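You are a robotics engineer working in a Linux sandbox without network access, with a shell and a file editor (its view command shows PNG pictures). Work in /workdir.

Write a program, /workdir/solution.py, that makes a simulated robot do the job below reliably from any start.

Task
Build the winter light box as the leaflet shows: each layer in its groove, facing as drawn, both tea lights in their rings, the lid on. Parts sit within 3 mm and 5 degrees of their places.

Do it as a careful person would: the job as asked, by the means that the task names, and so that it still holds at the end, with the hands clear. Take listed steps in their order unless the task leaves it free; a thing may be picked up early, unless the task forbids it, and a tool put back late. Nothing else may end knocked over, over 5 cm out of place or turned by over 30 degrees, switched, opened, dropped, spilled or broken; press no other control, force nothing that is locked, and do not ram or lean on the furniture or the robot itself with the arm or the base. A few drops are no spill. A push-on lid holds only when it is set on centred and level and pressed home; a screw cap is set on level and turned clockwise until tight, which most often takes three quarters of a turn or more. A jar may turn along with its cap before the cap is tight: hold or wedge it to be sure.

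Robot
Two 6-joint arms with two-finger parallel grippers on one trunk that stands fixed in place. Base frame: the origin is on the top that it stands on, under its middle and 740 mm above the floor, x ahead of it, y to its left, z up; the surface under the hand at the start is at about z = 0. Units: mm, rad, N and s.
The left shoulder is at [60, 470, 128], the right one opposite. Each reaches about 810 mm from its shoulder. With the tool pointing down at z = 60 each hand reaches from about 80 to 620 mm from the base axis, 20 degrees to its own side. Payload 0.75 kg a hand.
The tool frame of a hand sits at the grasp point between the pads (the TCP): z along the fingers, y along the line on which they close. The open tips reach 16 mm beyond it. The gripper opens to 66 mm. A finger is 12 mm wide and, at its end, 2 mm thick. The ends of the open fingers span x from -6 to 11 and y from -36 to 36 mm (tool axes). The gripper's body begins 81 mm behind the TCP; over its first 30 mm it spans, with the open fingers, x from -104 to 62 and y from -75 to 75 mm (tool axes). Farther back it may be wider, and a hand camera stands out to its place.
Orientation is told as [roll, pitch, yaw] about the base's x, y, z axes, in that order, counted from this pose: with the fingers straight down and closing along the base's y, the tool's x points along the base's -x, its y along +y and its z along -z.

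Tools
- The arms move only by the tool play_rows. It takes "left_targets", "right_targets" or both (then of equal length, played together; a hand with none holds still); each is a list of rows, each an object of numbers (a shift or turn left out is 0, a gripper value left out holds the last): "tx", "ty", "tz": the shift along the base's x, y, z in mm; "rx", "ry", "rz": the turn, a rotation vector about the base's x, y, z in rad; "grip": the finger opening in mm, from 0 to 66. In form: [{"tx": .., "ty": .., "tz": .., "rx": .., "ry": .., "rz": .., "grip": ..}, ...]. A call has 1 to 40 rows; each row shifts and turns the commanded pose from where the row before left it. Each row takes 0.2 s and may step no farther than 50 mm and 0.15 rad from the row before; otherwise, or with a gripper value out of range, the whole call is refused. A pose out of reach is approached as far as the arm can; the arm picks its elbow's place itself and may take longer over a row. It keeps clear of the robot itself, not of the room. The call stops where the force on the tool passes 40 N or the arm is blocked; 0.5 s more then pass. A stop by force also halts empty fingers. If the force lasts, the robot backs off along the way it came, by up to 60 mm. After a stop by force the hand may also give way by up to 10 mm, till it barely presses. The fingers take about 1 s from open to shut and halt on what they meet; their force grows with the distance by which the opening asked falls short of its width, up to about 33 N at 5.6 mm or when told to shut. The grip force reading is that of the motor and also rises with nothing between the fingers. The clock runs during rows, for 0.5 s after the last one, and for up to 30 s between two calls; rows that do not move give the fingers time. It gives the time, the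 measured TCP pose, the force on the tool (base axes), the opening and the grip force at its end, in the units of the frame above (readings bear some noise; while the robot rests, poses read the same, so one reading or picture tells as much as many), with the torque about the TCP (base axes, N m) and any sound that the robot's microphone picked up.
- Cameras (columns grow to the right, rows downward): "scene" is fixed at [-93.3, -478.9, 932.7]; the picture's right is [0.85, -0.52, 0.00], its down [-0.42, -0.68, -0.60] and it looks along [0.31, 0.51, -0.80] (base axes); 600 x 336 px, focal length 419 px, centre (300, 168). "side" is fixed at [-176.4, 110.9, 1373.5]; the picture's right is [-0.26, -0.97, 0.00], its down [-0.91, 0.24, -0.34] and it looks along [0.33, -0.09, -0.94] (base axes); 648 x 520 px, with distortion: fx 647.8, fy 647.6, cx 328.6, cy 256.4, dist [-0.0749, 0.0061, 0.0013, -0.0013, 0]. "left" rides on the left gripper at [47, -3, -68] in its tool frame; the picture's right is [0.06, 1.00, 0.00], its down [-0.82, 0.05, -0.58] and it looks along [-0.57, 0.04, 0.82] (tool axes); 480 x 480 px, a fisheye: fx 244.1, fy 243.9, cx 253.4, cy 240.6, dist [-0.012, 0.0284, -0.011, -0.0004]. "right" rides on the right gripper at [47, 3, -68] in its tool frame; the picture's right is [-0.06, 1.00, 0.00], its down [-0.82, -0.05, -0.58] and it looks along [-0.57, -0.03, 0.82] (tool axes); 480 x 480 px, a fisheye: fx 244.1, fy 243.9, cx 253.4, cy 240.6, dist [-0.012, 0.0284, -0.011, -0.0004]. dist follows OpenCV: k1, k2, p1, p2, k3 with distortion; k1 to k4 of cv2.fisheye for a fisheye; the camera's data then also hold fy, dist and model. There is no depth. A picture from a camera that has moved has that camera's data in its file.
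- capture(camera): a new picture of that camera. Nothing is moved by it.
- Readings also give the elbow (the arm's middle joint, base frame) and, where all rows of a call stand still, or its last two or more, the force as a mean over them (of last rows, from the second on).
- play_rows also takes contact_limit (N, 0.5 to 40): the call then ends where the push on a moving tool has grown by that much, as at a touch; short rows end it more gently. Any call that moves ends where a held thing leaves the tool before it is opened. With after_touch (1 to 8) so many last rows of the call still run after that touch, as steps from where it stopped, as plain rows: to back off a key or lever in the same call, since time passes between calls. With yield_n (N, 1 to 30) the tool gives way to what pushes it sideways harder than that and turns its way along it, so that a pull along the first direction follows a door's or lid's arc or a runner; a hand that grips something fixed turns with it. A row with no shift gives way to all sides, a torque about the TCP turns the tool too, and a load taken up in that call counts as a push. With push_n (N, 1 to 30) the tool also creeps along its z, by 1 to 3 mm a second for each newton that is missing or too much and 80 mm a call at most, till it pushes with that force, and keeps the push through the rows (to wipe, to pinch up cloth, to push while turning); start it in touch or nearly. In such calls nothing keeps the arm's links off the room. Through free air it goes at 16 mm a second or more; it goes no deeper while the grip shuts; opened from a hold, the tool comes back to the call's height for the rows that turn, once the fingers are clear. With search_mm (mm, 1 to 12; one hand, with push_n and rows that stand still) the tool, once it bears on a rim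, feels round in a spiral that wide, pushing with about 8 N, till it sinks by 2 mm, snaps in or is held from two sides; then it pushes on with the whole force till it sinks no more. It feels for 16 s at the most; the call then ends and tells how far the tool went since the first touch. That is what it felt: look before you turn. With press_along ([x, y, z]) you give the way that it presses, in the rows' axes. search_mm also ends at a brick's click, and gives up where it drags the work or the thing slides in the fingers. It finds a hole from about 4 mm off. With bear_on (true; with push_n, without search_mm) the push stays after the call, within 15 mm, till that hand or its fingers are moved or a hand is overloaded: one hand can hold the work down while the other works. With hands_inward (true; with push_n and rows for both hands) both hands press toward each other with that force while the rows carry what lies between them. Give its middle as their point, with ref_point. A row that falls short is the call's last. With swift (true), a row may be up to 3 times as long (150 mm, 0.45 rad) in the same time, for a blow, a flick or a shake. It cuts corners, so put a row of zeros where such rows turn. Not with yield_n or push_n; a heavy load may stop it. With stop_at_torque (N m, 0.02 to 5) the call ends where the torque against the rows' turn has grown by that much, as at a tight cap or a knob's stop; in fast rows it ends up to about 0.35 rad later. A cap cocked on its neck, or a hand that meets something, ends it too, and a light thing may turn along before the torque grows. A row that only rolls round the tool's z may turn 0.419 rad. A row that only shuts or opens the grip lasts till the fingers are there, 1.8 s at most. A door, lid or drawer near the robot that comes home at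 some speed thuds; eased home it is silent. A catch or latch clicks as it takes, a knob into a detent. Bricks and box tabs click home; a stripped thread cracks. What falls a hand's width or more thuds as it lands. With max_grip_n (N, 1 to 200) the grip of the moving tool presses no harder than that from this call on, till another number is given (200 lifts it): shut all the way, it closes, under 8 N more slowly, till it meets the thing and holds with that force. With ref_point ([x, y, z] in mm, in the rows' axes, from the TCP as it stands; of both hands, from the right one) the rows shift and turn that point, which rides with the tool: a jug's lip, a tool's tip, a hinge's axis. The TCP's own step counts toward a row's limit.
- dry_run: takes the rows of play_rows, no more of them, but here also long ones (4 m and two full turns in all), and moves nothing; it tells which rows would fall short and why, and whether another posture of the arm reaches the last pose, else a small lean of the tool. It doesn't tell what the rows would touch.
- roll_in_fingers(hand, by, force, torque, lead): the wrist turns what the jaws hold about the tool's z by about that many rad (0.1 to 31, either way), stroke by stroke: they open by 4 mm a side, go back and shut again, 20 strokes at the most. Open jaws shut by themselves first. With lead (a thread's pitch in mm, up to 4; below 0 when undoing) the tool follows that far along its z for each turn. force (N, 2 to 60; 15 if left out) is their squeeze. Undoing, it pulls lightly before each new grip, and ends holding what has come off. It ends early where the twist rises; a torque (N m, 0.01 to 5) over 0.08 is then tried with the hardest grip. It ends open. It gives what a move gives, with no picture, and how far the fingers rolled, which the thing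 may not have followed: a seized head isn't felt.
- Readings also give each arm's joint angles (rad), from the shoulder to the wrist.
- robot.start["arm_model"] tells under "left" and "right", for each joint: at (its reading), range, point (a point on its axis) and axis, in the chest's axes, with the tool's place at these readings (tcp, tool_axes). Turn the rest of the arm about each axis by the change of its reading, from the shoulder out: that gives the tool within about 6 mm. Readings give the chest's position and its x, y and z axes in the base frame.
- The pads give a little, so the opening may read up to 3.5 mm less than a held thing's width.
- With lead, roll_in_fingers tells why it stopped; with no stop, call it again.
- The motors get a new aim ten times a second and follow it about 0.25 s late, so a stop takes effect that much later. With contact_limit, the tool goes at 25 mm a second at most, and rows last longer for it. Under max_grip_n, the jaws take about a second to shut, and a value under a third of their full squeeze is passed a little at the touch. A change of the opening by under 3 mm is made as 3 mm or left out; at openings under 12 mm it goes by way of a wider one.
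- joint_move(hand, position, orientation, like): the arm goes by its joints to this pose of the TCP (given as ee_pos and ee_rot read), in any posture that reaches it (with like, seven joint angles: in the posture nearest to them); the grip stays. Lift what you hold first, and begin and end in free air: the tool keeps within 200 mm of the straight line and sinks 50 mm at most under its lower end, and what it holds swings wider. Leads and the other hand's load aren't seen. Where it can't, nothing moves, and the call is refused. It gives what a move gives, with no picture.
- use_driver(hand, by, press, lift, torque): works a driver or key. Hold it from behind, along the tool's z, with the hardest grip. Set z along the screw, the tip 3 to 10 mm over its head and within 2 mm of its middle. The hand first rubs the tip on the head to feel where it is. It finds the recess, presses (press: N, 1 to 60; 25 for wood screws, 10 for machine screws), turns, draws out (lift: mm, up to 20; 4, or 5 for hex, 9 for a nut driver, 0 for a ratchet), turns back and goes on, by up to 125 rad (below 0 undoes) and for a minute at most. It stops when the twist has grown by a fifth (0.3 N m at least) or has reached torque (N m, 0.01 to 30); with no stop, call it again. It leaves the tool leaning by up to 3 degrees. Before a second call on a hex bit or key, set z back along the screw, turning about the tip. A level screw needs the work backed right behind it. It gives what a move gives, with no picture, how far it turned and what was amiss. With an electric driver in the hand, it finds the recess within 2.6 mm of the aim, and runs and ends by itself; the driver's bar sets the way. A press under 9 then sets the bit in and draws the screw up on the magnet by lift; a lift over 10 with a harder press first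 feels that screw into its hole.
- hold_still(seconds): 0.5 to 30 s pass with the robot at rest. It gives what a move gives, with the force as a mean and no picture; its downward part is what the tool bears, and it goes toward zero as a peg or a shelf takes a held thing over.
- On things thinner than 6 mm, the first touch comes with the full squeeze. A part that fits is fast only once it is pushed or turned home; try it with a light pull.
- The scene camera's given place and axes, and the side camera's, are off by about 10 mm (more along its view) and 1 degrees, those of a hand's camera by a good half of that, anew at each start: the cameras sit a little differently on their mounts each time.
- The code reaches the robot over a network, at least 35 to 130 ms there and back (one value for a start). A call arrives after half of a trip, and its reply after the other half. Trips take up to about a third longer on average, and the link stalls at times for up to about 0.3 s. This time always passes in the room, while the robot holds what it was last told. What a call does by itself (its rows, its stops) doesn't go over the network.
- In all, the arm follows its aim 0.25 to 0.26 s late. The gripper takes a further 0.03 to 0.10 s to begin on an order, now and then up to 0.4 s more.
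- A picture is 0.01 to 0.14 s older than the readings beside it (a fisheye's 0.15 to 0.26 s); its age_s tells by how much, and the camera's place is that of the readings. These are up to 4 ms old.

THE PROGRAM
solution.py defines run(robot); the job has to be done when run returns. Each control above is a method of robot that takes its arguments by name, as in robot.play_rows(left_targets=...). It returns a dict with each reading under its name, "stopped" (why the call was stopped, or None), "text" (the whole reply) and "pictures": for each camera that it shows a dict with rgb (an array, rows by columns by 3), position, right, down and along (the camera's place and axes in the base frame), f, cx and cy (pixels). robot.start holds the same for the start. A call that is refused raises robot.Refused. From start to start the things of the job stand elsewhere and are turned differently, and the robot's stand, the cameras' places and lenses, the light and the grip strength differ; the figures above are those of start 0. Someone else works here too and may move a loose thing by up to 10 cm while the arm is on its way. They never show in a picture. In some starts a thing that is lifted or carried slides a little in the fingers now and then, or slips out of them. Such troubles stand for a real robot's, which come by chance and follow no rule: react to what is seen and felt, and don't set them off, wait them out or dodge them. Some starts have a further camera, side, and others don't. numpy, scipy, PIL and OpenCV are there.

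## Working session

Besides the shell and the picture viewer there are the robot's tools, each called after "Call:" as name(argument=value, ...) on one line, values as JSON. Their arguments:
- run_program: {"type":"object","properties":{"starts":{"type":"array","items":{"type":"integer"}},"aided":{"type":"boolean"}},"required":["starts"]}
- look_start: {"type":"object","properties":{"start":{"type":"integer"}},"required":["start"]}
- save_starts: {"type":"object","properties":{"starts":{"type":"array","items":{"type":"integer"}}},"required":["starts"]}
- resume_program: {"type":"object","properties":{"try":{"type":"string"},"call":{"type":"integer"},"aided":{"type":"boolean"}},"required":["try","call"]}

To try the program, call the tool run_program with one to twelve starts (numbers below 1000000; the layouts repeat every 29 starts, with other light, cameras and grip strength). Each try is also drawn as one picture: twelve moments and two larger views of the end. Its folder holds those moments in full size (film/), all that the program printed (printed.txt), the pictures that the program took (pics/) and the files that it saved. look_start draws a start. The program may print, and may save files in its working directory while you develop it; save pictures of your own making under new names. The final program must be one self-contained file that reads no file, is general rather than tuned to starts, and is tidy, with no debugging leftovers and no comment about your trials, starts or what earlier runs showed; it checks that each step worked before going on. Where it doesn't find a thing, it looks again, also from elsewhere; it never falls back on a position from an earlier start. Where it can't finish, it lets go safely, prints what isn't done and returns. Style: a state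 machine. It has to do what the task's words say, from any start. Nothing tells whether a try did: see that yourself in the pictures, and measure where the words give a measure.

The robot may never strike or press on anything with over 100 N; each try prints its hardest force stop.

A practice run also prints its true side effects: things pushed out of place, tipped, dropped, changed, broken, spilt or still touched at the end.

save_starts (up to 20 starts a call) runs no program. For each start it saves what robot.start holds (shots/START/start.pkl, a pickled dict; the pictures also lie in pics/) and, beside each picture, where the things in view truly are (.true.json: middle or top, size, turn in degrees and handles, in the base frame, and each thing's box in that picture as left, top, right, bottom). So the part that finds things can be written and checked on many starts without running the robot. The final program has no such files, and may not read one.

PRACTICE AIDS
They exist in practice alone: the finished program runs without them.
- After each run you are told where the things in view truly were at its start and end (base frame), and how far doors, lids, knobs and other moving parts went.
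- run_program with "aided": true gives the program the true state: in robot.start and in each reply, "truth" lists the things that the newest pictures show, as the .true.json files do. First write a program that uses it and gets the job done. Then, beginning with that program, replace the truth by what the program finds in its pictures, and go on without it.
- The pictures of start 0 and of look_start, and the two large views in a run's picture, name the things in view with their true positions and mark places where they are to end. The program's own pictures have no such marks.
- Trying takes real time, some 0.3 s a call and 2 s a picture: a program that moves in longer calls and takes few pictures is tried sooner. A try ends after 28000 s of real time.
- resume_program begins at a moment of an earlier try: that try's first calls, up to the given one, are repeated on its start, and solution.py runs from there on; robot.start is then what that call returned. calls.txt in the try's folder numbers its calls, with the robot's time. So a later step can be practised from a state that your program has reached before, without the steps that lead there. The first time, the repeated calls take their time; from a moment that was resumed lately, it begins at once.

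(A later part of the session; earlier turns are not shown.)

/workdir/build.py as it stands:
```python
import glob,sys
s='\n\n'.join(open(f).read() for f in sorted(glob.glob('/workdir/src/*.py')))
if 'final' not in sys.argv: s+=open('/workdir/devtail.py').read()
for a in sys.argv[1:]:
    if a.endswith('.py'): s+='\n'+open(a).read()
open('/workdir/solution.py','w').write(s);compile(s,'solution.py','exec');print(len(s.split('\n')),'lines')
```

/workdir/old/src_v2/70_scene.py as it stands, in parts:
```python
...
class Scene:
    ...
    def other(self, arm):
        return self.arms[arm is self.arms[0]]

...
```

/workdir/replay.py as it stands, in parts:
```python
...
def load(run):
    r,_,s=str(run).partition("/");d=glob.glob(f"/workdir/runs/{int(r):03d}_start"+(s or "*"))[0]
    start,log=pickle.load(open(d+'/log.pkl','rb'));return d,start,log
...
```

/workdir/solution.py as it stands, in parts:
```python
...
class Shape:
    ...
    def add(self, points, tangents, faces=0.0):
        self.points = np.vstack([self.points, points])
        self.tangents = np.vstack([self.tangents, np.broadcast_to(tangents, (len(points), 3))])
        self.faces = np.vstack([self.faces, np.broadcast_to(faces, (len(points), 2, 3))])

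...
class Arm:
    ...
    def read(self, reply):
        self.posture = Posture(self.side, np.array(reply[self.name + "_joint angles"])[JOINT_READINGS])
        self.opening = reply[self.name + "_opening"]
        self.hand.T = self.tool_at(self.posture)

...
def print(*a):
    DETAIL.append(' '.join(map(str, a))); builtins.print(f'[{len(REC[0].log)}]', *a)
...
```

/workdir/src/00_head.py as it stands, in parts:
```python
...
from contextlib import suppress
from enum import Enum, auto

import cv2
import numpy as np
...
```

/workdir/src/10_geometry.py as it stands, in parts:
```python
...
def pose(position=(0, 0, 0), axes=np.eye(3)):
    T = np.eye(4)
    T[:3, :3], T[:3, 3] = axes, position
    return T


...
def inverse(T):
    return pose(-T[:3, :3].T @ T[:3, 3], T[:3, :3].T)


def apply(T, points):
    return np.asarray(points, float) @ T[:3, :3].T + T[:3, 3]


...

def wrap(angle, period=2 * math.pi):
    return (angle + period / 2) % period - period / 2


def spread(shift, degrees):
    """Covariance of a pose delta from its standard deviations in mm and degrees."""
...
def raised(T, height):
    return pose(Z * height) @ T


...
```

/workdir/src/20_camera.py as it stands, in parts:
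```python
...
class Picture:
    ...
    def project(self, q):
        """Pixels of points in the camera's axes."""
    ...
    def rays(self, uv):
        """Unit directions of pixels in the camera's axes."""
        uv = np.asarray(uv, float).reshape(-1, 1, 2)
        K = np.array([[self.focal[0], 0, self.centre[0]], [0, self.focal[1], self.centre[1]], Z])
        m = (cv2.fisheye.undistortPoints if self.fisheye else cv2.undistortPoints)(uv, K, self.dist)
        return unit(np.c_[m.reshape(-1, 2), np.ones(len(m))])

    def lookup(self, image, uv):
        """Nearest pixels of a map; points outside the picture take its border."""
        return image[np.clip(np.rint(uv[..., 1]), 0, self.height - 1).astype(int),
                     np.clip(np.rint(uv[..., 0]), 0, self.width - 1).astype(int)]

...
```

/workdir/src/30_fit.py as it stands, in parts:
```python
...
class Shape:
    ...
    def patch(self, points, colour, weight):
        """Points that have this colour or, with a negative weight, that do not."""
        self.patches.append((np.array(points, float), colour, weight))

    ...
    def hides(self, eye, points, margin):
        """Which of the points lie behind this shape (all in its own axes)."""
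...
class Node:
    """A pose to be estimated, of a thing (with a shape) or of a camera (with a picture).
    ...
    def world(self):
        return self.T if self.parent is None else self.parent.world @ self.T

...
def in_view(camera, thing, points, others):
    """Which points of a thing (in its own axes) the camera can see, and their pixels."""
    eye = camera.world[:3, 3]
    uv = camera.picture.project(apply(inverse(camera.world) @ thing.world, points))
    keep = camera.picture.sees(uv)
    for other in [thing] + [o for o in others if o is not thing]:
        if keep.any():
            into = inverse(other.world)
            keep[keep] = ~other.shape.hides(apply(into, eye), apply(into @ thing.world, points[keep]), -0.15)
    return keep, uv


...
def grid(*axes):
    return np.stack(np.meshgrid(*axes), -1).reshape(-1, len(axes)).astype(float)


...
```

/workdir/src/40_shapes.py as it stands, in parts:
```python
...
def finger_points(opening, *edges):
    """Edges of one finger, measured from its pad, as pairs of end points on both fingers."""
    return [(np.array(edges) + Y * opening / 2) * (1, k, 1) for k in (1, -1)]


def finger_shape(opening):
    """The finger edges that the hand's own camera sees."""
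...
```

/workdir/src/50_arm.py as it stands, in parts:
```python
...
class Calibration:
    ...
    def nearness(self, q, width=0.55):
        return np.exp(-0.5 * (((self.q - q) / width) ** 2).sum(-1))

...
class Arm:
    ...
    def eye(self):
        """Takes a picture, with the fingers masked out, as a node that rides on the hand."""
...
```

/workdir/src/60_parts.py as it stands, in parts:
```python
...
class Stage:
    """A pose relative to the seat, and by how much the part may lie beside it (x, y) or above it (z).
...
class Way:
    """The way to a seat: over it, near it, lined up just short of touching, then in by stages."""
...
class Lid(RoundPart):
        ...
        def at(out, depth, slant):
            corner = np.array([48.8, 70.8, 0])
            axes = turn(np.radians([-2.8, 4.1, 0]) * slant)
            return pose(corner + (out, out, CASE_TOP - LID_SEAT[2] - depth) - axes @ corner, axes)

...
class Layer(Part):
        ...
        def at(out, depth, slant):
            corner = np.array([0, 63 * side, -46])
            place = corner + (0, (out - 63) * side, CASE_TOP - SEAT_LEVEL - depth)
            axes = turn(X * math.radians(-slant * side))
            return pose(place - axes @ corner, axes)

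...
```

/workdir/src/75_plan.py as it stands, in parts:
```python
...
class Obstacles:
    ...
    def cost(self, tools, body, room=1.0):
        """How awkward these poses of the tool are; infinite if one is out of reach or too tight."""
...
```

```bash
cd /workdir && cat src/15_arm_model.py src/20_camera.py src/40_shapes.py; cat measure.py
```

```text
# ---------------------------------------------------------------------------
# The arms' geometry
# ---------------------------------------------------------------------------
JOINT_LOW = np.array([-3.054, -1.815, 0.035, -3.054, -1.833, -3.054])
JOINT_HIGH = np.array([3.054, 1.222, 3.107, 3.054, 2.199, 3.054])
JOINT_READINGS = [0, 1, 3, 4, 5, 6]
LINKS = np.array([[0, 0, 0], [0, 0, 0], [59.55, 0, 300], [0, 0, 200], [0, 0, 100], [0, 0, 100]])
TOOL_LENGTH, WRIST_LENGTH, FOREARM = 99.7, 199.7, 300.0
UPPER_ARM, ELBOW_CRANK = math.hypot(59.55, 300), math.atan2(59.55, 300)


class Posture:
    """An arm's joints, with the places of its axes and of its tool."""

    def __init__(self, side, q):
        self.side, self.q = side, np.asarray(q, float)
        R, p = np.eye(3), shoulder(side)
        self.axes, self.joints = np.zeros((6, 3)), np.zeros((6, 3))
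        for j, axis in enumerate((-side * Z, Y, Y, -side * Z, Y, -side * Z)):
            p = p + R @ LINKS[j]
            self.axes[j], self.joints[j] = R @ axis, p
            R = R @ turn(axis * self.q[j])
        self.tool = pose(p + TOOL_LENGTH * R[:, 2], R)

    def slopes(self):
        """How the tool moves with each joint, in the tool's axes."""
        R = self.tool[:3, :3]
        return np.vstack([R.T @ np.cross(self.axes, self.tool[:3, 3] - self.joints).T, R.T @ self.axes.T])

    def weight_torques(self):
        """The torques (N m) with which the arm's weight pulls at the joints."""
        places = np.vstack([(self.joints[1:5] + self.joints[2:6]) / 2, apply(self.tool, (-10, 0, -110))])
        weights = 0.00981 * np.array([0.8, 0.35, 0.35, 0.2, 0.7])
        return np.array([self.axes[j] @ np.cross(weights[max(j - 1, 0):] @ (places[max(j - 1, 0):] - self.joints[j]), -Z)
                         for j in range(6)])


def shoulder(side):
    return np.array([60.0, 470.0 * side, 128.0])


def joints_for(side, T, margin=0.0):
    """The joint angles (elbow up) that put the tool at T, or None if they come too near a limit."""
    x, y, z = T[:3, 3] - WRIST_LENGTH * T[:3, 2] - shoulder(side)
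    out = math.hypot(x, y)
    cosine = (out * out + z * z - UPPER_ARM ** 2 - FOREARM ** 2) / (2 * UPPER_ARM * FOREARM)
    if abs(cosine) > math.cos(7 * margin):
        return None
    swing, bend = math.atan2(y, x), math.acos(cosine)
    upper = math.atan2(out, z) - math.atan2(FOREARM * math.sin(bend), UPPER_ARM + FOREARM * math.cos(bend))
    W = (turn(Z * swing) @ turn(Y * (upper + bend))).T @ T[:3, :3]
    q = np.array([-side * swing, upper - ELBOW_CRANK, bend + ELBOW_CRANK, -side * math.atan2(W[1, 2], W[0, 2]),
                  math.acos(np.clip(W[2, 2], -1, 1)), -side * math.atan2(W[2, 1], -W[2, 0])])
    return q if np.all(q > JOINT_LOW + margin) and np.all(q < JOINT_HIGH - margin) else None
# ---------------------------------------------------------------------------
# Pictures
# ---------------------------------------------------------------------------
FISHEYE_RADIUS = 272
# A camera's gains are set so that its picture's average, and then the board, shows in this colour.
AVERAGE_RGB, BOARD_RGB = (97.5, 87, 74), (101, 89.5, 73.5)
# A tint is the logarithm of red over green, of blue over green and, scaled down, of the brightness.
TINTS = {"board": (0.10, -0.17, 0.69), "wood": (0.21, -0.38, 0.71), "white": (0.04, -0.08, 0.77),
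         "blue": (-0.15, 0.22, 0.68), "purple": (0.21, 0.19, 0.72), "teal": (-0.35, -0.07, 0.69),
         "green": (-0.22, -0.29, 0.72), "brown": (0.25, -0.24, 0.68), "red": (0.60, -0.03, 0.67),
         "scarlet": (0.90, 0.05, 0.70)}


def tint_of(rgb):
    level = np.log(rgb + 12)
    return np.stack([level[..., 0] - level[..., 1], level[..., 2] - level[..., 1], 0.15 * level.mean(-1)], -1)


def likeness(tints, colour):
    """How well tints match a named colour, from 0 to 1; strong colours are allowed to vary more."""
    width = 0.04 + 0.25 * math.dist(TINTS[colour], TINTS["board"])
    return 1 / (1 + (((tints - TINTS[colour]) / width) ** 2).sum(-1))


class Picture:
    """One camera picture with its lens model and the maps that fitting needs."""
    BINS = 8

    def __init__(self, data, gains):
        self.rgb = (np.asarray(data["rgb"]) * gains).astype(np.float32)
        self.height, self.width = self.rgb.shape[:2]
        self.focal = np.array([data["f"], data.get("fy", data["f"])], float)
        self.centre = np.array([data["cx"], data["cy"]], float)
        self.dist = np.asarray(data.get("dist", np.zeros(5)), float)
        self.fisheye = data.get("model") == "fisheye"
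        u, _, vt = np.linalg.svd(np.array([data["right"], data["down"], data["along"]], float).T)
        self.stated = pose(data["position"], u @ vt)
        self.smooth = cv2.GaussianBlur(self.rgb, (0, 0), 0.7)
        self.tints = tint_of(cv2.GaussianBlur(self.rgb, (0, 0), 1.0))
        self.usable = np.zeros((self.height, self.width), np.uint8)
        self.usable[3:-3, 3:-3] = 1
        if self.fisheye:
            v, u = np.indices(self.usable.shape)
            self.usable[np.hypot(u - self.centre[0], v - self.centre[1]) > FISHEYE_RADIUS] = 0
        self._edge_maps = {}

    def project(self, q):
        """Pixels of points in the camera's axes."""
        k = self.dist
        if self.fisheye:
            r = np.hypot(q[..., 0], q[..., 1]) + 1e-9
            t = np.minimum(np.arctan2(r, q[..., 2]), 1.6)
            t2 = t * t
            m = q[..., :2] * (t * (1 + t2 * (k[0] + t2 * (k[1] + t2 * (k[2] + t2 * k[3])))) / r)[..., None]
        else:
            m = np.clip(q[..., :2] / np.maximum(q[..., 2:], 1e-3), -1.5, 1.5)
            x, y = m[..., 0], m[..., 1]
            r2 = x * x + y * y
            g = 1 + r2 * (k[0] + r2 * (k[1] + r2 * k[4]))
            m = np.stack([x * g + 2 * k[2] * x * y + k[3] * (r2 + 2 * x * x),
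                          y * g + k[2] * (r2 + 2 * y * y) + 2 * k[3] * x * y], -1)
        return m * self.focal + self.centre

    def project_slope(self, q):
        """Pixels, and how they change with the points."""
        uv = self.project(q)
        return uv, np.stack([(self.project(q + 0.01 * e) - uv) * 100 for e in (X, Y, Z)], -1)

    def rays(self, uv):
        """Unit directions of pixels in the camera's axes."""
        uv = np.asarray(uv, float).reshape(-1, 1, 2)
        K = np.array([[self.focal[0], 0, self.centre[0]], [0, self.focal[1], self.centre[1]], Z])
        m = (cv2.fisheye.undistortPoints if self.fisheye else cv2.undistortPoints)(uv, K, self.dist)
        return unit(np.c_[m.reshape(-1, 2), np.ones(len(m))])

    def lookup(self, image, uv):
        """Nearest pixels of a map; points outside the picture take its border."""
        return image[np.clip(np.rint(uv[..., 1]), 0, self.height - 1).astype(int),
                     np.clip(np.rint(uv[..., 0]), 0, self.width - 1).astype(int)]

    def sees(self, uv):
        return self.lookup(self.usable, uv) > 0

    def usual_colour(self, uv):
        """The colour that most of these pixels have, however they are lit."""
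        colours = self.lookup(self.smooth, uv) + 1e-3
        levels = colours.mean(1, keepdims=True)
        return np.median(colours / levels, 0) * np.median(levels)

    def profiles(self, uv, normal, reach):
        """Colour change along short lines across edges: steps, strength, signed change."""
        steps = np.arange(-reach - 0.5, reach + 0.6, 0.5)
        along = normal[:, ::-1] * [1, -1]
        line = uv[:, None] + normal[:, None] * steps[None, :, None]
        colour = sum(cv2.remap(self.smooth, (line + k * along[:, None]).astype(np.float32), None,
                               cv2.INTER_CUBIC, borderMode=cv2.BORDER_REPLICATE) for k in (-1.2, 0, 1.2)) / 3
        change = colour[:, 2:] - colour[:, :-2]
        strength = np.linalg.norm(change, axis=2) * self.sees(line[:, 1:-1])
        return steps[1:-1], strength, colour[:, 1:-1]

    def edge_maps(self, blur):
        """For each edge direction, how near each pixel is to an edge of that direction."""
        if "sharp" not in self._edge_maps:
            level = np.log(cv2.GaussianBlur(self.rgb, (0, 0), 1.0) + 25)
            gx, gy = (cv2.Sobel(level, cv2.CV_32F, i, 1 - i, scale=0.125) for i in (1, 0))
            xx, yy, xy = (gx * gx).sum(2), (gy * gy).sum(2), (gx * gy).sum(2)
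            size = np.sqrt(np.hypot(xx - yy, 2 * xy)) * self.usable
            size = size * size / (size * size + 0.05 ** 2)
            angle = np.arctan2(2 * xy, xx - yy)
            self._edge_maps["sharp"] = [size * np.maximum(np.cos(angle - 2 * np.pi * b / self.BINS), 0) ** 4
                                        for b in range(self.BINS)]
        if blur not in self._edge_maps:
            maps = np.stack([cv2.GaussianBlur(m.astype(np.float32), (0, 0), blur)
                             for m in self._edge_maps["sharp"]], -1)
            self._edge_maps[blur] = np.sqrt(maps)
        return self._edge_maps[blur]
# ---------------------------------------------------------------------------
# Shapes of the kit's parts and of the robot
# ---------------------------------------------------------------------------
def kit_shape():
    s = Shape()
    s.path([(x, y, BOARD_TOP) for x, y in ((-107, -330), (-107, 330), (192.5, 330), (192.5, -330), (-107, -330))], 12)
    for x, y in STANDS:
        for k in (1, -1):
            s.block((x + 2.05 * k, y - 44.9, 0), (x + 9.85 * k, y + 44.9, 21.75), 9)
    s.patch([(x + k, y + u, 22) for x, y in STANDS for k in (-6, 6) for u in (-30, 0, 30)], "wood", 0.5)
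    s.patch([(x, y + u, z) for x, y in STANDS for u in (-50, 0, 50) for z in (30, 92)], "board", -0.5)
    s.patch([(x, y, 6) for x in (-90, 115, 170) for y in (-305, -100, -50, 0, 50, 100, 305)], "board", 0.5)
    s.patches += CASE.patches
    above = s.points[:, 2] >= BOARD_TOP
    s.points, s.tangents, s.faces = s.points[above], s.tangents[above], s.faces[above]
    return s


def case_shape():
    s = Shape()
    s.box((-80, -70, BOARD_TOP), (80, 70, CASE_FLOOR))
    s.line((-80, -58, CASE_FLOOR), (-80, 58, CASE_FLOOR), 6)
    s.line((80, -70, CASE_FLOOR), (80, 70, CASE_FLOOR), 6)
    flanks = [-80] + [x + k * GROOVE_WIDTH / 2 for x in sorted(GROOVES) for k in (-1, 1)] + [16]
    for k in (1, -1):
        outside, bottom, face = 70 * k, 64 * k, 58.5 * k
        s.box((-80, face, CASE_FLOOR), (16, outside, CASE_TOP - 4))
        s.box((-80, bottom, CASE_FLOOR), (16, outside, CASE_TOP))
        s.line((18, outside, CASE_FLOOR), (80, outside, CASE_FLOOR), 5)
        s.line((-80, outside, CASE_TOP), (16, outside, CASE_TOP), 4)
        for x in (-80, 16):
            s.line((x, outside, CASE_FLOOR), (x, outside, CASE_TOP), 6)
            s.line((x, face, CASE_FLOOR), (x, face, CASE_TOP - 4), 6)
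            s.line((x, outside, CASE_TOP), (x, bottom, CASE_TOP), 3)
        for a, b in zip(flanks[::2], flanks[1::2]):
            s.path([(a + 2, bottom, CASE_TOP), (a + 2, face, CASE_TOP),
                    (b - 2, face, CASE_TOP), (b - 2, bottom, CASE_TOP)], 2.7)
        for x in flanks[1:-1]:
            s.line((x, face, CASE_FLOOR + 5), (x, face, CASE_TOP - 5), 12)
        for x in GROOVES:
            s.line((x - 2.5, bottom, CASE_TOP), (x + 2.5, bottom, CASE_TOP), 2.5)
    for x, y in RINGS:
        for radius in (19.9, 23.4):
            s.circle(np.array([x, y, RING_TOP]), radius, 24)
    s.patch(np.vstack([grid((-70, -30, 10), (-64, 64), (30, 65, 100)), grid((26, 72), (-62, 0, 62), [14])]), "wood", 1.0)
    s.patch(np.vstack([grid((-70, -20, 30, 70), (-86, 86), [6]), grid((-96, 96), (-60, 0, 60), [6])]), "wood", -0.5)
    return s


def layer_shape():
    s = Shape()
    s.block((-1.45, -62.85, -45.85), (1.45, 62.85, 45.85), 2.5)
    return s


def light_shape():
    s = Shape()
    s.turned([(18.75, 0), (18.75, 17.7)], 70)
    s.circle(17.7 * Z, 18.75, 50)
    s.turned([(2.6, 17.7), (4.45, 24.2), (1, 37)], 24)
    s.box((-17, -8, 0), (17, 8, 17.5))
    s.box((-8, -17, 0), (8, 17, 17.5))
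    s.box((-2, -2, 17), (2, 2, 31))
    around = np.array([apply(flat_pose(0, 0, k * math.pi / 5), X) for k in range(10)])
    s.patch(13 * around + 18 * Z, "white", 1.0)
    s.patch(27 * around + 10 * Z, "white", -1.0)
    s.patch([22 * Z], "wood", 0.5)
    return s


def lid_shape():
    s = Shape()
    s.block((-51.8, -73.7, 0), (51.8, 73.7, 12.75), 3)
    s.turned([(6.9, 18.2), (10.6, 20.7), (10.6, 32.8), (7.4, 34.8), (0.1, 36)], 40)
    s.box((-7, -7, 12), (7, 7, 34))
    s.patch(grid((-44, 44), (-66, -22, 22, 66), [13]), "scarlet", 1.0)
    s.patch(np.vstack([grid((-63, 63), (-60, 0, 60), [8]), grid((-40, 40), (-85, 85), [8])]), "scarlet", -0.5)
    return s


def boxes_shape(*boxes):
    s = Shape()
    for a, b in boxes:
        s.box(a, b)
    return s


def finger_points(opening, *edges):
    """Edges of one finger, measured from its pad, as pairs of end points on both fingers."""
    return [(np.array(edges) + Y * opening / 2) * (1, k, 1) for k in (1, -1)]


def finger_shape(opening):
    """The finger edges that the hand's own camera sees."""
    s = Shape()
    for edges in finger_points(opening, ((6, 0.02, 17.79), (-1, -0.07, 17.63)), ((-2.94, 0.15, 15), (-27.39, 7.03, -52)),
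                               ((8.12, 2.59, 16), (16.45, 21.1, -26)), ((-1.49, 2.68, -8), (-16.76, 6.93, -50))):
        for (a, b), step in zip(edges, (1.2, 3, 2.3, 4.5)):
            s.line(a, b, step)
    return s


def finger_hulls(opening):
    """Points on the back and the sides of each finger, which tapers from its root to its tip."""
    tip, root = np.array([[-2, 0, 17.7], [7.8, 2, 17.7]]), np.array([[-36, 9.5, -78], [26, 42, -78]])
    points = []
    for share in np.linspace(0, 1, 13):
        low, high = tip + share * (root - tip)
        across, through = (np.linspace(low[i], high[i], 2 + int((high[i] - low[i]) / 10)) for i in (0, 1))
        points += [grid(across, high[1:2], high[2:]), grid(across[[0, -1]], through[:-1], high[2:])]
    return finger_points(opening, *np.vstack(points))


def hand_shape():
    """The hand behind its fingers: rail, camera, housing and wrist."""
    s = Shape()
    s.block((-30, -77, -108), (28, 77, -78), 12)
    s.block((28, -11, -94), (66, 11, -62), 12)
    s.block((-108, -32, -150), (-30, 32, -100), 14)
    s.block((-33, -33, -230), (33, 33, -108), 22)
    for x in (-15, 0, 14):
        s.line((x, -77, -78), (x, 77, -78), 12)
    return s


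CASE, LAYER, LIGHT, LID, HAND = case_shape(), layer_shape(), light_shape(), lid_shape(), hand_shape()
KIT = kit_shape()
LEAFLET = boxes_shape(((0, -245, 0), (80, 245, 295)))
LEAFLET_POSE = pose((207, 0, 0), turn(Y * math.radians(25)))
WALLS = boxes_shape(((-900, 705, 0), (900, 900, 1500)), ((340, -900, 0), (900, 900, 1500)))
TRUNK = boxes_shape(((-45, -45, 0), (45, 45, 110)), ((-250, -28, 110), (20, 28, 900)),
                    *[((60 - r, y - r, 0), (60 + r, y + r, top)) for y in (470, -470) for r, top in ((90, 25), (55, 190))])
LINK = boxes_shape(((-42, -42, -40), (42, 42, 340)))
"""measure.py < pasted 'truly, at the end' lines : errors of the parts relative to the case"""
import re,sys,numpy as np
SEAT={'blue':(7,0,60),'purple':(-6,0,60),'teal':(-19,0,60),'green':(-32,0,60),'brown':(-45,0,60),'white':(-58,0,60),'red oval':(-71,0,60),'lid':(-32,0,115)}
for line in sys.stdin:
    tag,_,rest=line.partition(':')
    T=[(n.strip(),np.array(eval(p)),float(a)) for n,p,a in re.findall(r'([a-z ]+) middle (\[[^\]]*\]), turned ([-0-9.]+)',rest)]
    if not T: continue
    _,c,ca=[t for t in T if 'grooved' in t[0]][0];a=np.radians(ca+90);R=np.array([[np.cos(a),np.sin(a),0],[-np.sin(a),np.cos(a),0],[0,0,1]])
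    E=[]
    for n,p,y in T:
        q=R@(p-[c[0],c[1],0])
        if 'tea light' in n: E.append((np.linalg.norm(q-(54,34*np.sign(q[1]),33)),0))
        for k,s in SEAT.items():
            if k in n: E.append((np.linalg.norm(q-s),abs((y-ca+90)%180-90) if k=='lid' else abs((y-ca+180)%360-180)))
    E=np.array(E);print(tag,len(E),'parts, worst %.1f mm %.0f deg'%tuple(E.max(0)))
```

```bash
cd /workdir && python build.py final && python - <<'EOF'
import ast,re,collections
s=open('solution.py').read();t=ast.parse(s)
defs=set()
for n in ast.walk(t):
    if isinstance(n,(ast.FunctionDef,ast.ClassDef)): defs.add(n.name)
    if isinstance(n,ast.Name) and isinstance(n.ctx,ast.Store): defs.add(n.id)
    if isinstance(n,ast.Attribute) and isinstance(n.ctx,ast.Store): defs.add(n.attr)
    if isinstance(n,ast.arg): defs.add(n.arg)
    if isinstance(n,ast.alias): defs.add(n.asname or n.name)
used=collections.Counter()
for n in ast.walk(t):
    if isinstance(n,ast.Name) and isinstance(n.ctx,ast.Load): used[n.id]+=1
    if isinstance(n,ast.Attribute) and isinstance(n.ctx,ast.Load): used[n.attr]+=1
print(sorted(d for d in defs if not used[d]))
print(max(map(len,s.split('\n'))), sum(len(l)>120 for l in s.split('\n')))
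for i,l in enumerate(s.split('\n')):
    if len(l)>120: print(i+1,len(l))
print(re.findall(r'.*(?:open\(|pickle|truth|trial|start 0).*',s))
EOF
grep -n "fisheye\|\.rays\|\.stated\b" solution.py
```

```text
1742 lines
['_', 'align', 'approach', 'check', 'choose', 'give_up', 'insert', 'inspect', 'recover', 'release', 'seek', 'survey', 'wrap']
132 14
153 121
448 124
454 132
486 121
591 121
642 121
678 123
725 123
872 125
1007 121
1081 122
1283 123
1378 132
1427 126
[]
210:        self.fisheye = data.get("model") == "fisheye"
212:        self.stated = pose(data["position"], u @ vt)
217:        if self.fisheye:
225:        if self.fisheye:
248:        m = (cv2.fisheye.undistortPoints if self.fisheye else cv2.undistortPoints)(uv, K, self.dist)
758:        self.mount = self.stated_mount = inverse(self.hand.T) @ self.lens.stated
```

```bash
cd /workdir && awk 'length>120 {print FILENAME":"FNR": "$0}' src/*.py; python - <<'EOF'
import glob,json,collections
c=collections.Counter()
for f in glob.glob('shots/*/pics/*_left.json')+glob.glob('shots/*/pics/*_right.json'):
    c[json.load(open(f)).get('model')]+=1
print(c)
EOF
grep -ln "wrap(\|\.rays(" *.py | head -40
```

```text
src/15_arm_model.py:34:         return np.array([self.axes[j] @ np.cross(weights[max(j - 1, 0):] @ (places[max(j - 1, 0):] - self.joints[j]), -Z)
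src/30_fit.py:155:         places = places[~other.shape.hides(apply(into, camera.world[:3, 3]), apply(into, places[:, [0, 1, 3]] + 15 * Z), 0)]
src/30_fit.py:161:             score += picture.lookup(match, picture.project(apply(view, np.c_[x + a * cos - b * sin, y + a * sin + b * cos, z + c])))
src/30_fit.py:193:             tries = np.vstack([seeds, seeds[rng.integers(len(seeds), size=count)] + width * rng.normal(size=(count, 6))])
src/40_shapes.py:45:     s.patch(np.vstack([grid((-70, -30, 10), (-64, 64), (30, 65, 100)), grid((26, 72), (-62, 0, 62), [14])]), "wood", 1.0)
src/40_shapes.py:96:     for edges in finger_points(opening, ((6, 0.02, 17.79), (-1, -0.07, 17.63)), ((-2.94, 0.15, 15), (-27.39, 7.03, -52)),
src/40_shapes.py:132:                     *[((60 - r, y - r, 0), (60 + r, y + r, top)) for y in (470, -470) for r, top in ((90, 25), (55, 190))])
src/50_arm.py:44:         self.K = np.linalg.inv(self.F @ self.F.T + np.kron(self.nearness(self.q[:, None]), self.REST) + block_diag(*noise))
src/50_arm.py:191:             views.append((Node(np.eye(4), picture=picture, parent=mount), Node(np.eye(4), shape=finger_shape(self.opening))))
src/60_parts.py:102:         return Way(pose(105 * Z), pose(24 * Z), Stage(pose(7.5 * Z), (0.9, 0.9, 1.8)), Stage(pose(0.3 * Z), (2, 2, 1.6)))
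src/60_parts.py:176:                    *[Stage(at(63, depth, 0), (4, 4, high), guided=True) for depth, high in ((30, 4), (62, 4), (88.5, 2))])
src/70_scene.py:182:         if all(light.T is not None and light.parent is self.kit for light in self.lights) and left.T[1, 3] < right.T[1, 3]:
src/75_plan.py:86:                 picks.append((cost + obstacles.cost([start @ grasp, raised(start @ grasp, part.lift)], open_body, room / 2), grasp))
src/75_plan.py:135:         for (up, up_cost), (down, down_cost) in sorted([(u, d) for u in ups for d in downs], key=lambda r: r[0][1] + r[1][1]):
Counter({'fisheye': 240})
solution.py
```

```bash
cd /workdir && python - <<'EOF'
def sub(p,a,b):
    s=open('src/'+p).read();assert s.count(a)==1,(p,a,s.count(a));open('src/'+p,'w').write(s.replace(a,b))
sub('10_geometry.py','''def wrap(angle, period=2 * math.pi):
    return (angle + period / 2) % period - period / 2


''','')
s=open('src/20_camera.py').read();sub('20_camera.py',s[s.index('    def rays(self, uv):'):s.index('    def lookup(self')],'')
sub('15_arm_model.py','''        return np.array([self.axes[j] @ np.cross(weights[max(j - 1, 0):] @ (places[max(j - 1, 0):] - self.joints[j]), -Z)
                         for j in range(6)])''','''        return np.array([axis @ np.cross(weights[first:] @ (places[first:] - joint), -Z)
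                         for axis, joint, first in zip(self.axes, self.joints, (0, 0, 1, 2, 3, 4))])''')
sub('30_fit.py','''        into = inverse(other.world)
        places = places[~other.shape.hides(apply(into, camera.world[:3, 3]), apply(into, places[:, [0, 1, 3]] + 15 * Z), 0)]''',
'''        into, middles = inverse(other.world), places[:, [0, 1, 3]] + 15 * Z
        places = places[~other.shape.hides(apply(into, camera.world[:3, 3]), apply(into, middles), 0)]''')
sub('30_fit.py','''            score += picture.lookup(match, picture.project(apply(view, np.c_[x + a * cos - b * sin, y + a * sin + b * cos, z + c])))''',
'''            placed = np.c_[x + a * cos - b * sin, y + a * sin + b * cos, z + c]
            score += picture.lookup(match, picture.project(apply(view, placed)))''')
sub('30_fit.py','''            tries = np.vstack([seeds, seeds[rng.integers(len(seeds), size=count)] + width * rng.normal(size=(count, 6))])''',
'''            scattered = seeds[rng.integers(len(seeds), size=count)] + width * rng.normal(size=(count, 6))
            tries = np.vstack([seeds, scattered])''')
sub('40_shapes.py','''    s.patch(np.vstack([grid((-70, -30, 10), (-64, 64), (30, 65, 100)), grid((26, 72), (-62, 0, 62), [14])]), "wood", 1.0)
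    s.patch(np.vstack([grid((-70, -20, 30, 70), (-86, 86), [6]), grid((-96, 96), (-60, 0, 60), [6])]), "wood", -0.5)''',
'''    sides, floor = grid((-70, -30, 10), (-64, 64), (30, 65, 100)), grid((26, 72), (-62, 0, 62), [14])
    s.patch(np.vstack([sides, floor]), "wood", 1.0)
    s.patch(np.vstack([grid((-70, -20, 30, 70), (-86, 86), [6]), grid((-96, 96), (-60, 0, 60), [6])]), "wood", -0.5)''')
sub('40_shapes.py','''    for edges in finger_points(opening, ((6, 0.02, 17.79), (-1, -0.07, 17.63)), ((-2.94, 0.15, 15), (-27.39, 7.03, -52)),
                               ((8.12, 2.59, 16), (16.45, 21.1, -26)), ((-1.49, 2.68, -8), (-16.76, 6.93, -50))):''',
'''    for edges in finger_points(opening,
                               ((6, 0.02, 17.79), (-1, -0.07, 17.63)), ((-2.94, 0.15, 15), (-27.39, 7.03, -52)),
                               ((8.12, 2.59, 16), (16.45, 21.1, -26)), ((-1.49, 2.68, -8), (-16.76, 6.93, -50))):''')
sub('40_shapes.py','''                    *[((60 - r, y - r, 0), (60 + r, y + r, top)) for y in (470, -470) for r, top in ((90, 25), (55, 190))])''',
'''                    *[((60 - r, y - r, 0), (60 + r, y + r, top))
                      for y in (470, -470) for r, top in ((90, 25), (55, 190))])''')
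sub('50_arm.py','''        self.K = np.linalg.inv(self.F @ self.F.T + np.kron(self.nearness(self.q[:, None]), self.REST) + block_diag(*noise))''',
'''        rest = np.kron(self.nearness(self.q[:, None]), self.REST)
        self.K = np.linalg.inv(self.F @ self.F.T + rest + block_diag(*noise))''')
sub('50_arm.py','''            views.append((Node(np.eye(4), picture=picture, parent=mount), Node(np.eye(4), shape=finger_shape(self.opening))))''',
'''            camera = Node(np.eye(4), picture=picture, parent=mount)
            views.append((camera, Node(np.eye(4), shape=finger_shape(self.opening))))''')
sub('60_parts.py','''        return Way(pose(105 * Z), pose(24 * Z), Stage(pose(7.5 * Z), (0.9, 0.9, 1.8)), Stage(pose(0.3 * Z), (2, 2, 1.6)))''',
'''        return Way(pose(105 * Z), pose(24 * Z), Stage(pose(7.5 * Z), (0.9, 0.9, 1.8)),
                   Stage(pose(0.3 * Z), (2, 2, 1.6)))''')
sub('60_parts.py','''                   *[Stage(at(63, depth, 0), (4, 4, high), guided=True) for depth, high in ((30, 4), (62, 4), (88.5, 2))])''',
'''                   *[Stage(at(63, depth, 0), (4, 4, high), guided=True)
                     for depth, high in ((30, 4), (62, 4), (88.5, 2))])''')
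sub('70_scene.py','''        if all(light.T is not None and light.parent is self.kit for light in self.lights) and left.T[1, 3] < right.T[1, 3]:''',
'''        loose = all(light.T is not None and light.parent is self.kit for light in self.lights)
        if loose and left.T[1, 3] < right.T[1, 3]:''')
sub('75_plan.py','''                picks.append((cost + obstacles.cost([start @ grasp, raised(start @ grasp, part.lift)], open_body, room / 2), grasp))''',
'''                tools = [start @ grasp, raised(start @ grasp, part.lift)]
                picks.append((cost + obstacles.cost(tools, open_body, room / 2), grasp))''')
sub('75_plan.py','''        for (up, up_cost), (down, down_cost) in sorted([(u, d) for u in ups for d in downs], key=lambda r: r[0][1] + r[1][1]):''',
'''        for (up, up_cost), (down, down_cost) in sorted(product(ups, downs), key=lambda ends: ends[0][1] + ends[1][1]):''')
sub('00_head.py','from enum import Enum, auto\n','from enum import Enum, auto\nfrom itertools import product\n')
EOF
awk 'length>120 {print FILENAME":"FNR": "$0}' src/*.py; python build.py; sed -n 1,40p t33.py; (time python t33.py 0 4 & python t33.py 14 18; wait) 2>&1 | tail -30
```

```text
1828 lines
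"""kinematic rehearsal of whole jobs: t33.py a b [seed]  (seed>0 displaces the lights and the lid at random)"""
from t12 import *
import builtins
G=Builder.__init__.__globals__
G['note']=lambda *a:None
MSG=[]
G['print']=lambda *a:MSG.append(' '.join(map(str,a)))
class R(Stub):
    class Refused(Exception): pass
def rehearse(s,seed):
    st=pickle.load(open(f'shots/{s}/start.pkl','rb'));b=Builder(R(st));sc=b.scene;MSG.clear()
    set_truth(sc,s);sc.pair_lights();kit=sc.kit.T;worst=[999,'']
    if seed:
        rng=np.random.default_rng(seed*1000+s)
        for p in sc.lights+[sc.lid]:
            T0=p.T
            for _ in range(200):
                a=rng.uniform(0,7);r=rng.uniform(40,100);p.T=pose((r*np.cos(a),r*np.sin(a),0))@T0
                if Obstacles(sc,sc.arms[0],p,tools=[]).distances(apply(p.world,p.shape.points)).min()>12 and p.world[0,3]>40: break
            else: p.T=T0
    def follow(self,path,pace,**k):
        for q in path:
            self.posture=Posture(self.side,q);self.hand.T=self.tool_at(self.posture)
            c=kit[1,3]+646-self.posture.joints[2][1]
            if c<worst[0]: worst[:]=c,b.part.name if b.part else ''
    def play(self,rows,**k):
        g=rows[0]['grip'];self.opening=g if g else sum(b.part.widths)/2
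    Arm.follow,Arm.play=follow,play
    Scene.look=lambda *a,**k:1.0;Scene.look_at=lambda *a:True;Scene.find_loose_parts=lambda s:None;Scene.gone=lambda *a:False
    Layer.has_colour=RoundPart.has_colour=lambda *a:True
    plans=[];f=b.planner.plan
    def plan(part,failed):
        c=f(part,failed);plans.append('%s:%s%.0f%s%s'%(part.name[:2],c.arm.name[0],c.cost,'T' if c.opening!=part.open_width else '','R' if c.frame is sc.kit else ''));return c
    b.planner.plan=plan
    w=b.planner.watch_poses
    def watch_poses(*a):
        r=w(*a)
        if not r: plans.append('(nowatch)')
        return r
    b.planner.watch_poses=watch_poses
0 [225.  30.] [[126, 328], [170, 249], [165, -243]] wall 121 left tea light le:l9 (nowatch) ri:l6 bl:l7 pu:r10 te:l10 gr:r10 br:l10 wh:l10 re:r10 li:r5 OK
14 [225. -20.] [[129, 213], [124, 110], [140, -263]] wall 122 lid le:l5 (nowatch) ri:l6 bl:l7 pu:r10 te:l10 gr:r10 br:l10 wh:l10 re:r10 li:r5 OK
1 [225.  30.] [[105, 315], [139, 160], [142, -163]] wall 129 left tea light le:l8 (nowatch) ri:l6 bl:l7 pu:r10 te:l10 gr:r10 br:l10 wh:l10 re:r10 li:r5 OK
15 [175. -20.] [[218, 283], [380, 262], [105, -269]] wall 103 white layer le:l7 ri:l8 bl:l7 pu:r10 te:l10 gr:r10 br:l10 wh:l10 re:r10 li:r5 OK
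2 [225. -20.] [[180, 185], [185, 112], [174, -253]] wall 127  le:l6 (nowatch) ri:l11 bl:l7 pu:r10 te:l10 gr:r10 br:l10 wh:l10 re:r10 li:r5 OK
16 [225.  30.] [[204, 337], [187, 232], [182, -237]] wall 147 left tea light le:l5 (nowatch) ri:l7 bl:l7 pu:r10 te:l10 gr:r10 br:l10 wh:l10 re:r10 li:r5 OK
3 [175. -20.] [[209, 289], [70, 103], [84, -179]] wall 103 white layer le:l6 (nowatch) ri:l6 bl:l7 pu:r10 te:l10 gr:r10 br:l10 wh:l10 re:r10 li:r5 OK

real	1m45.721s
user	1m44.582s
sys	0m0.068s
17 [225. -20.] [[274, 294], [110, 168], [144, -216]] wall 126 right tea light le:l5 (nowatch) ri:l6 bl:l7 pu:r10 te:l10 gr:r10 br:l10 wh:l10 re:r10 li:r5 OK
```

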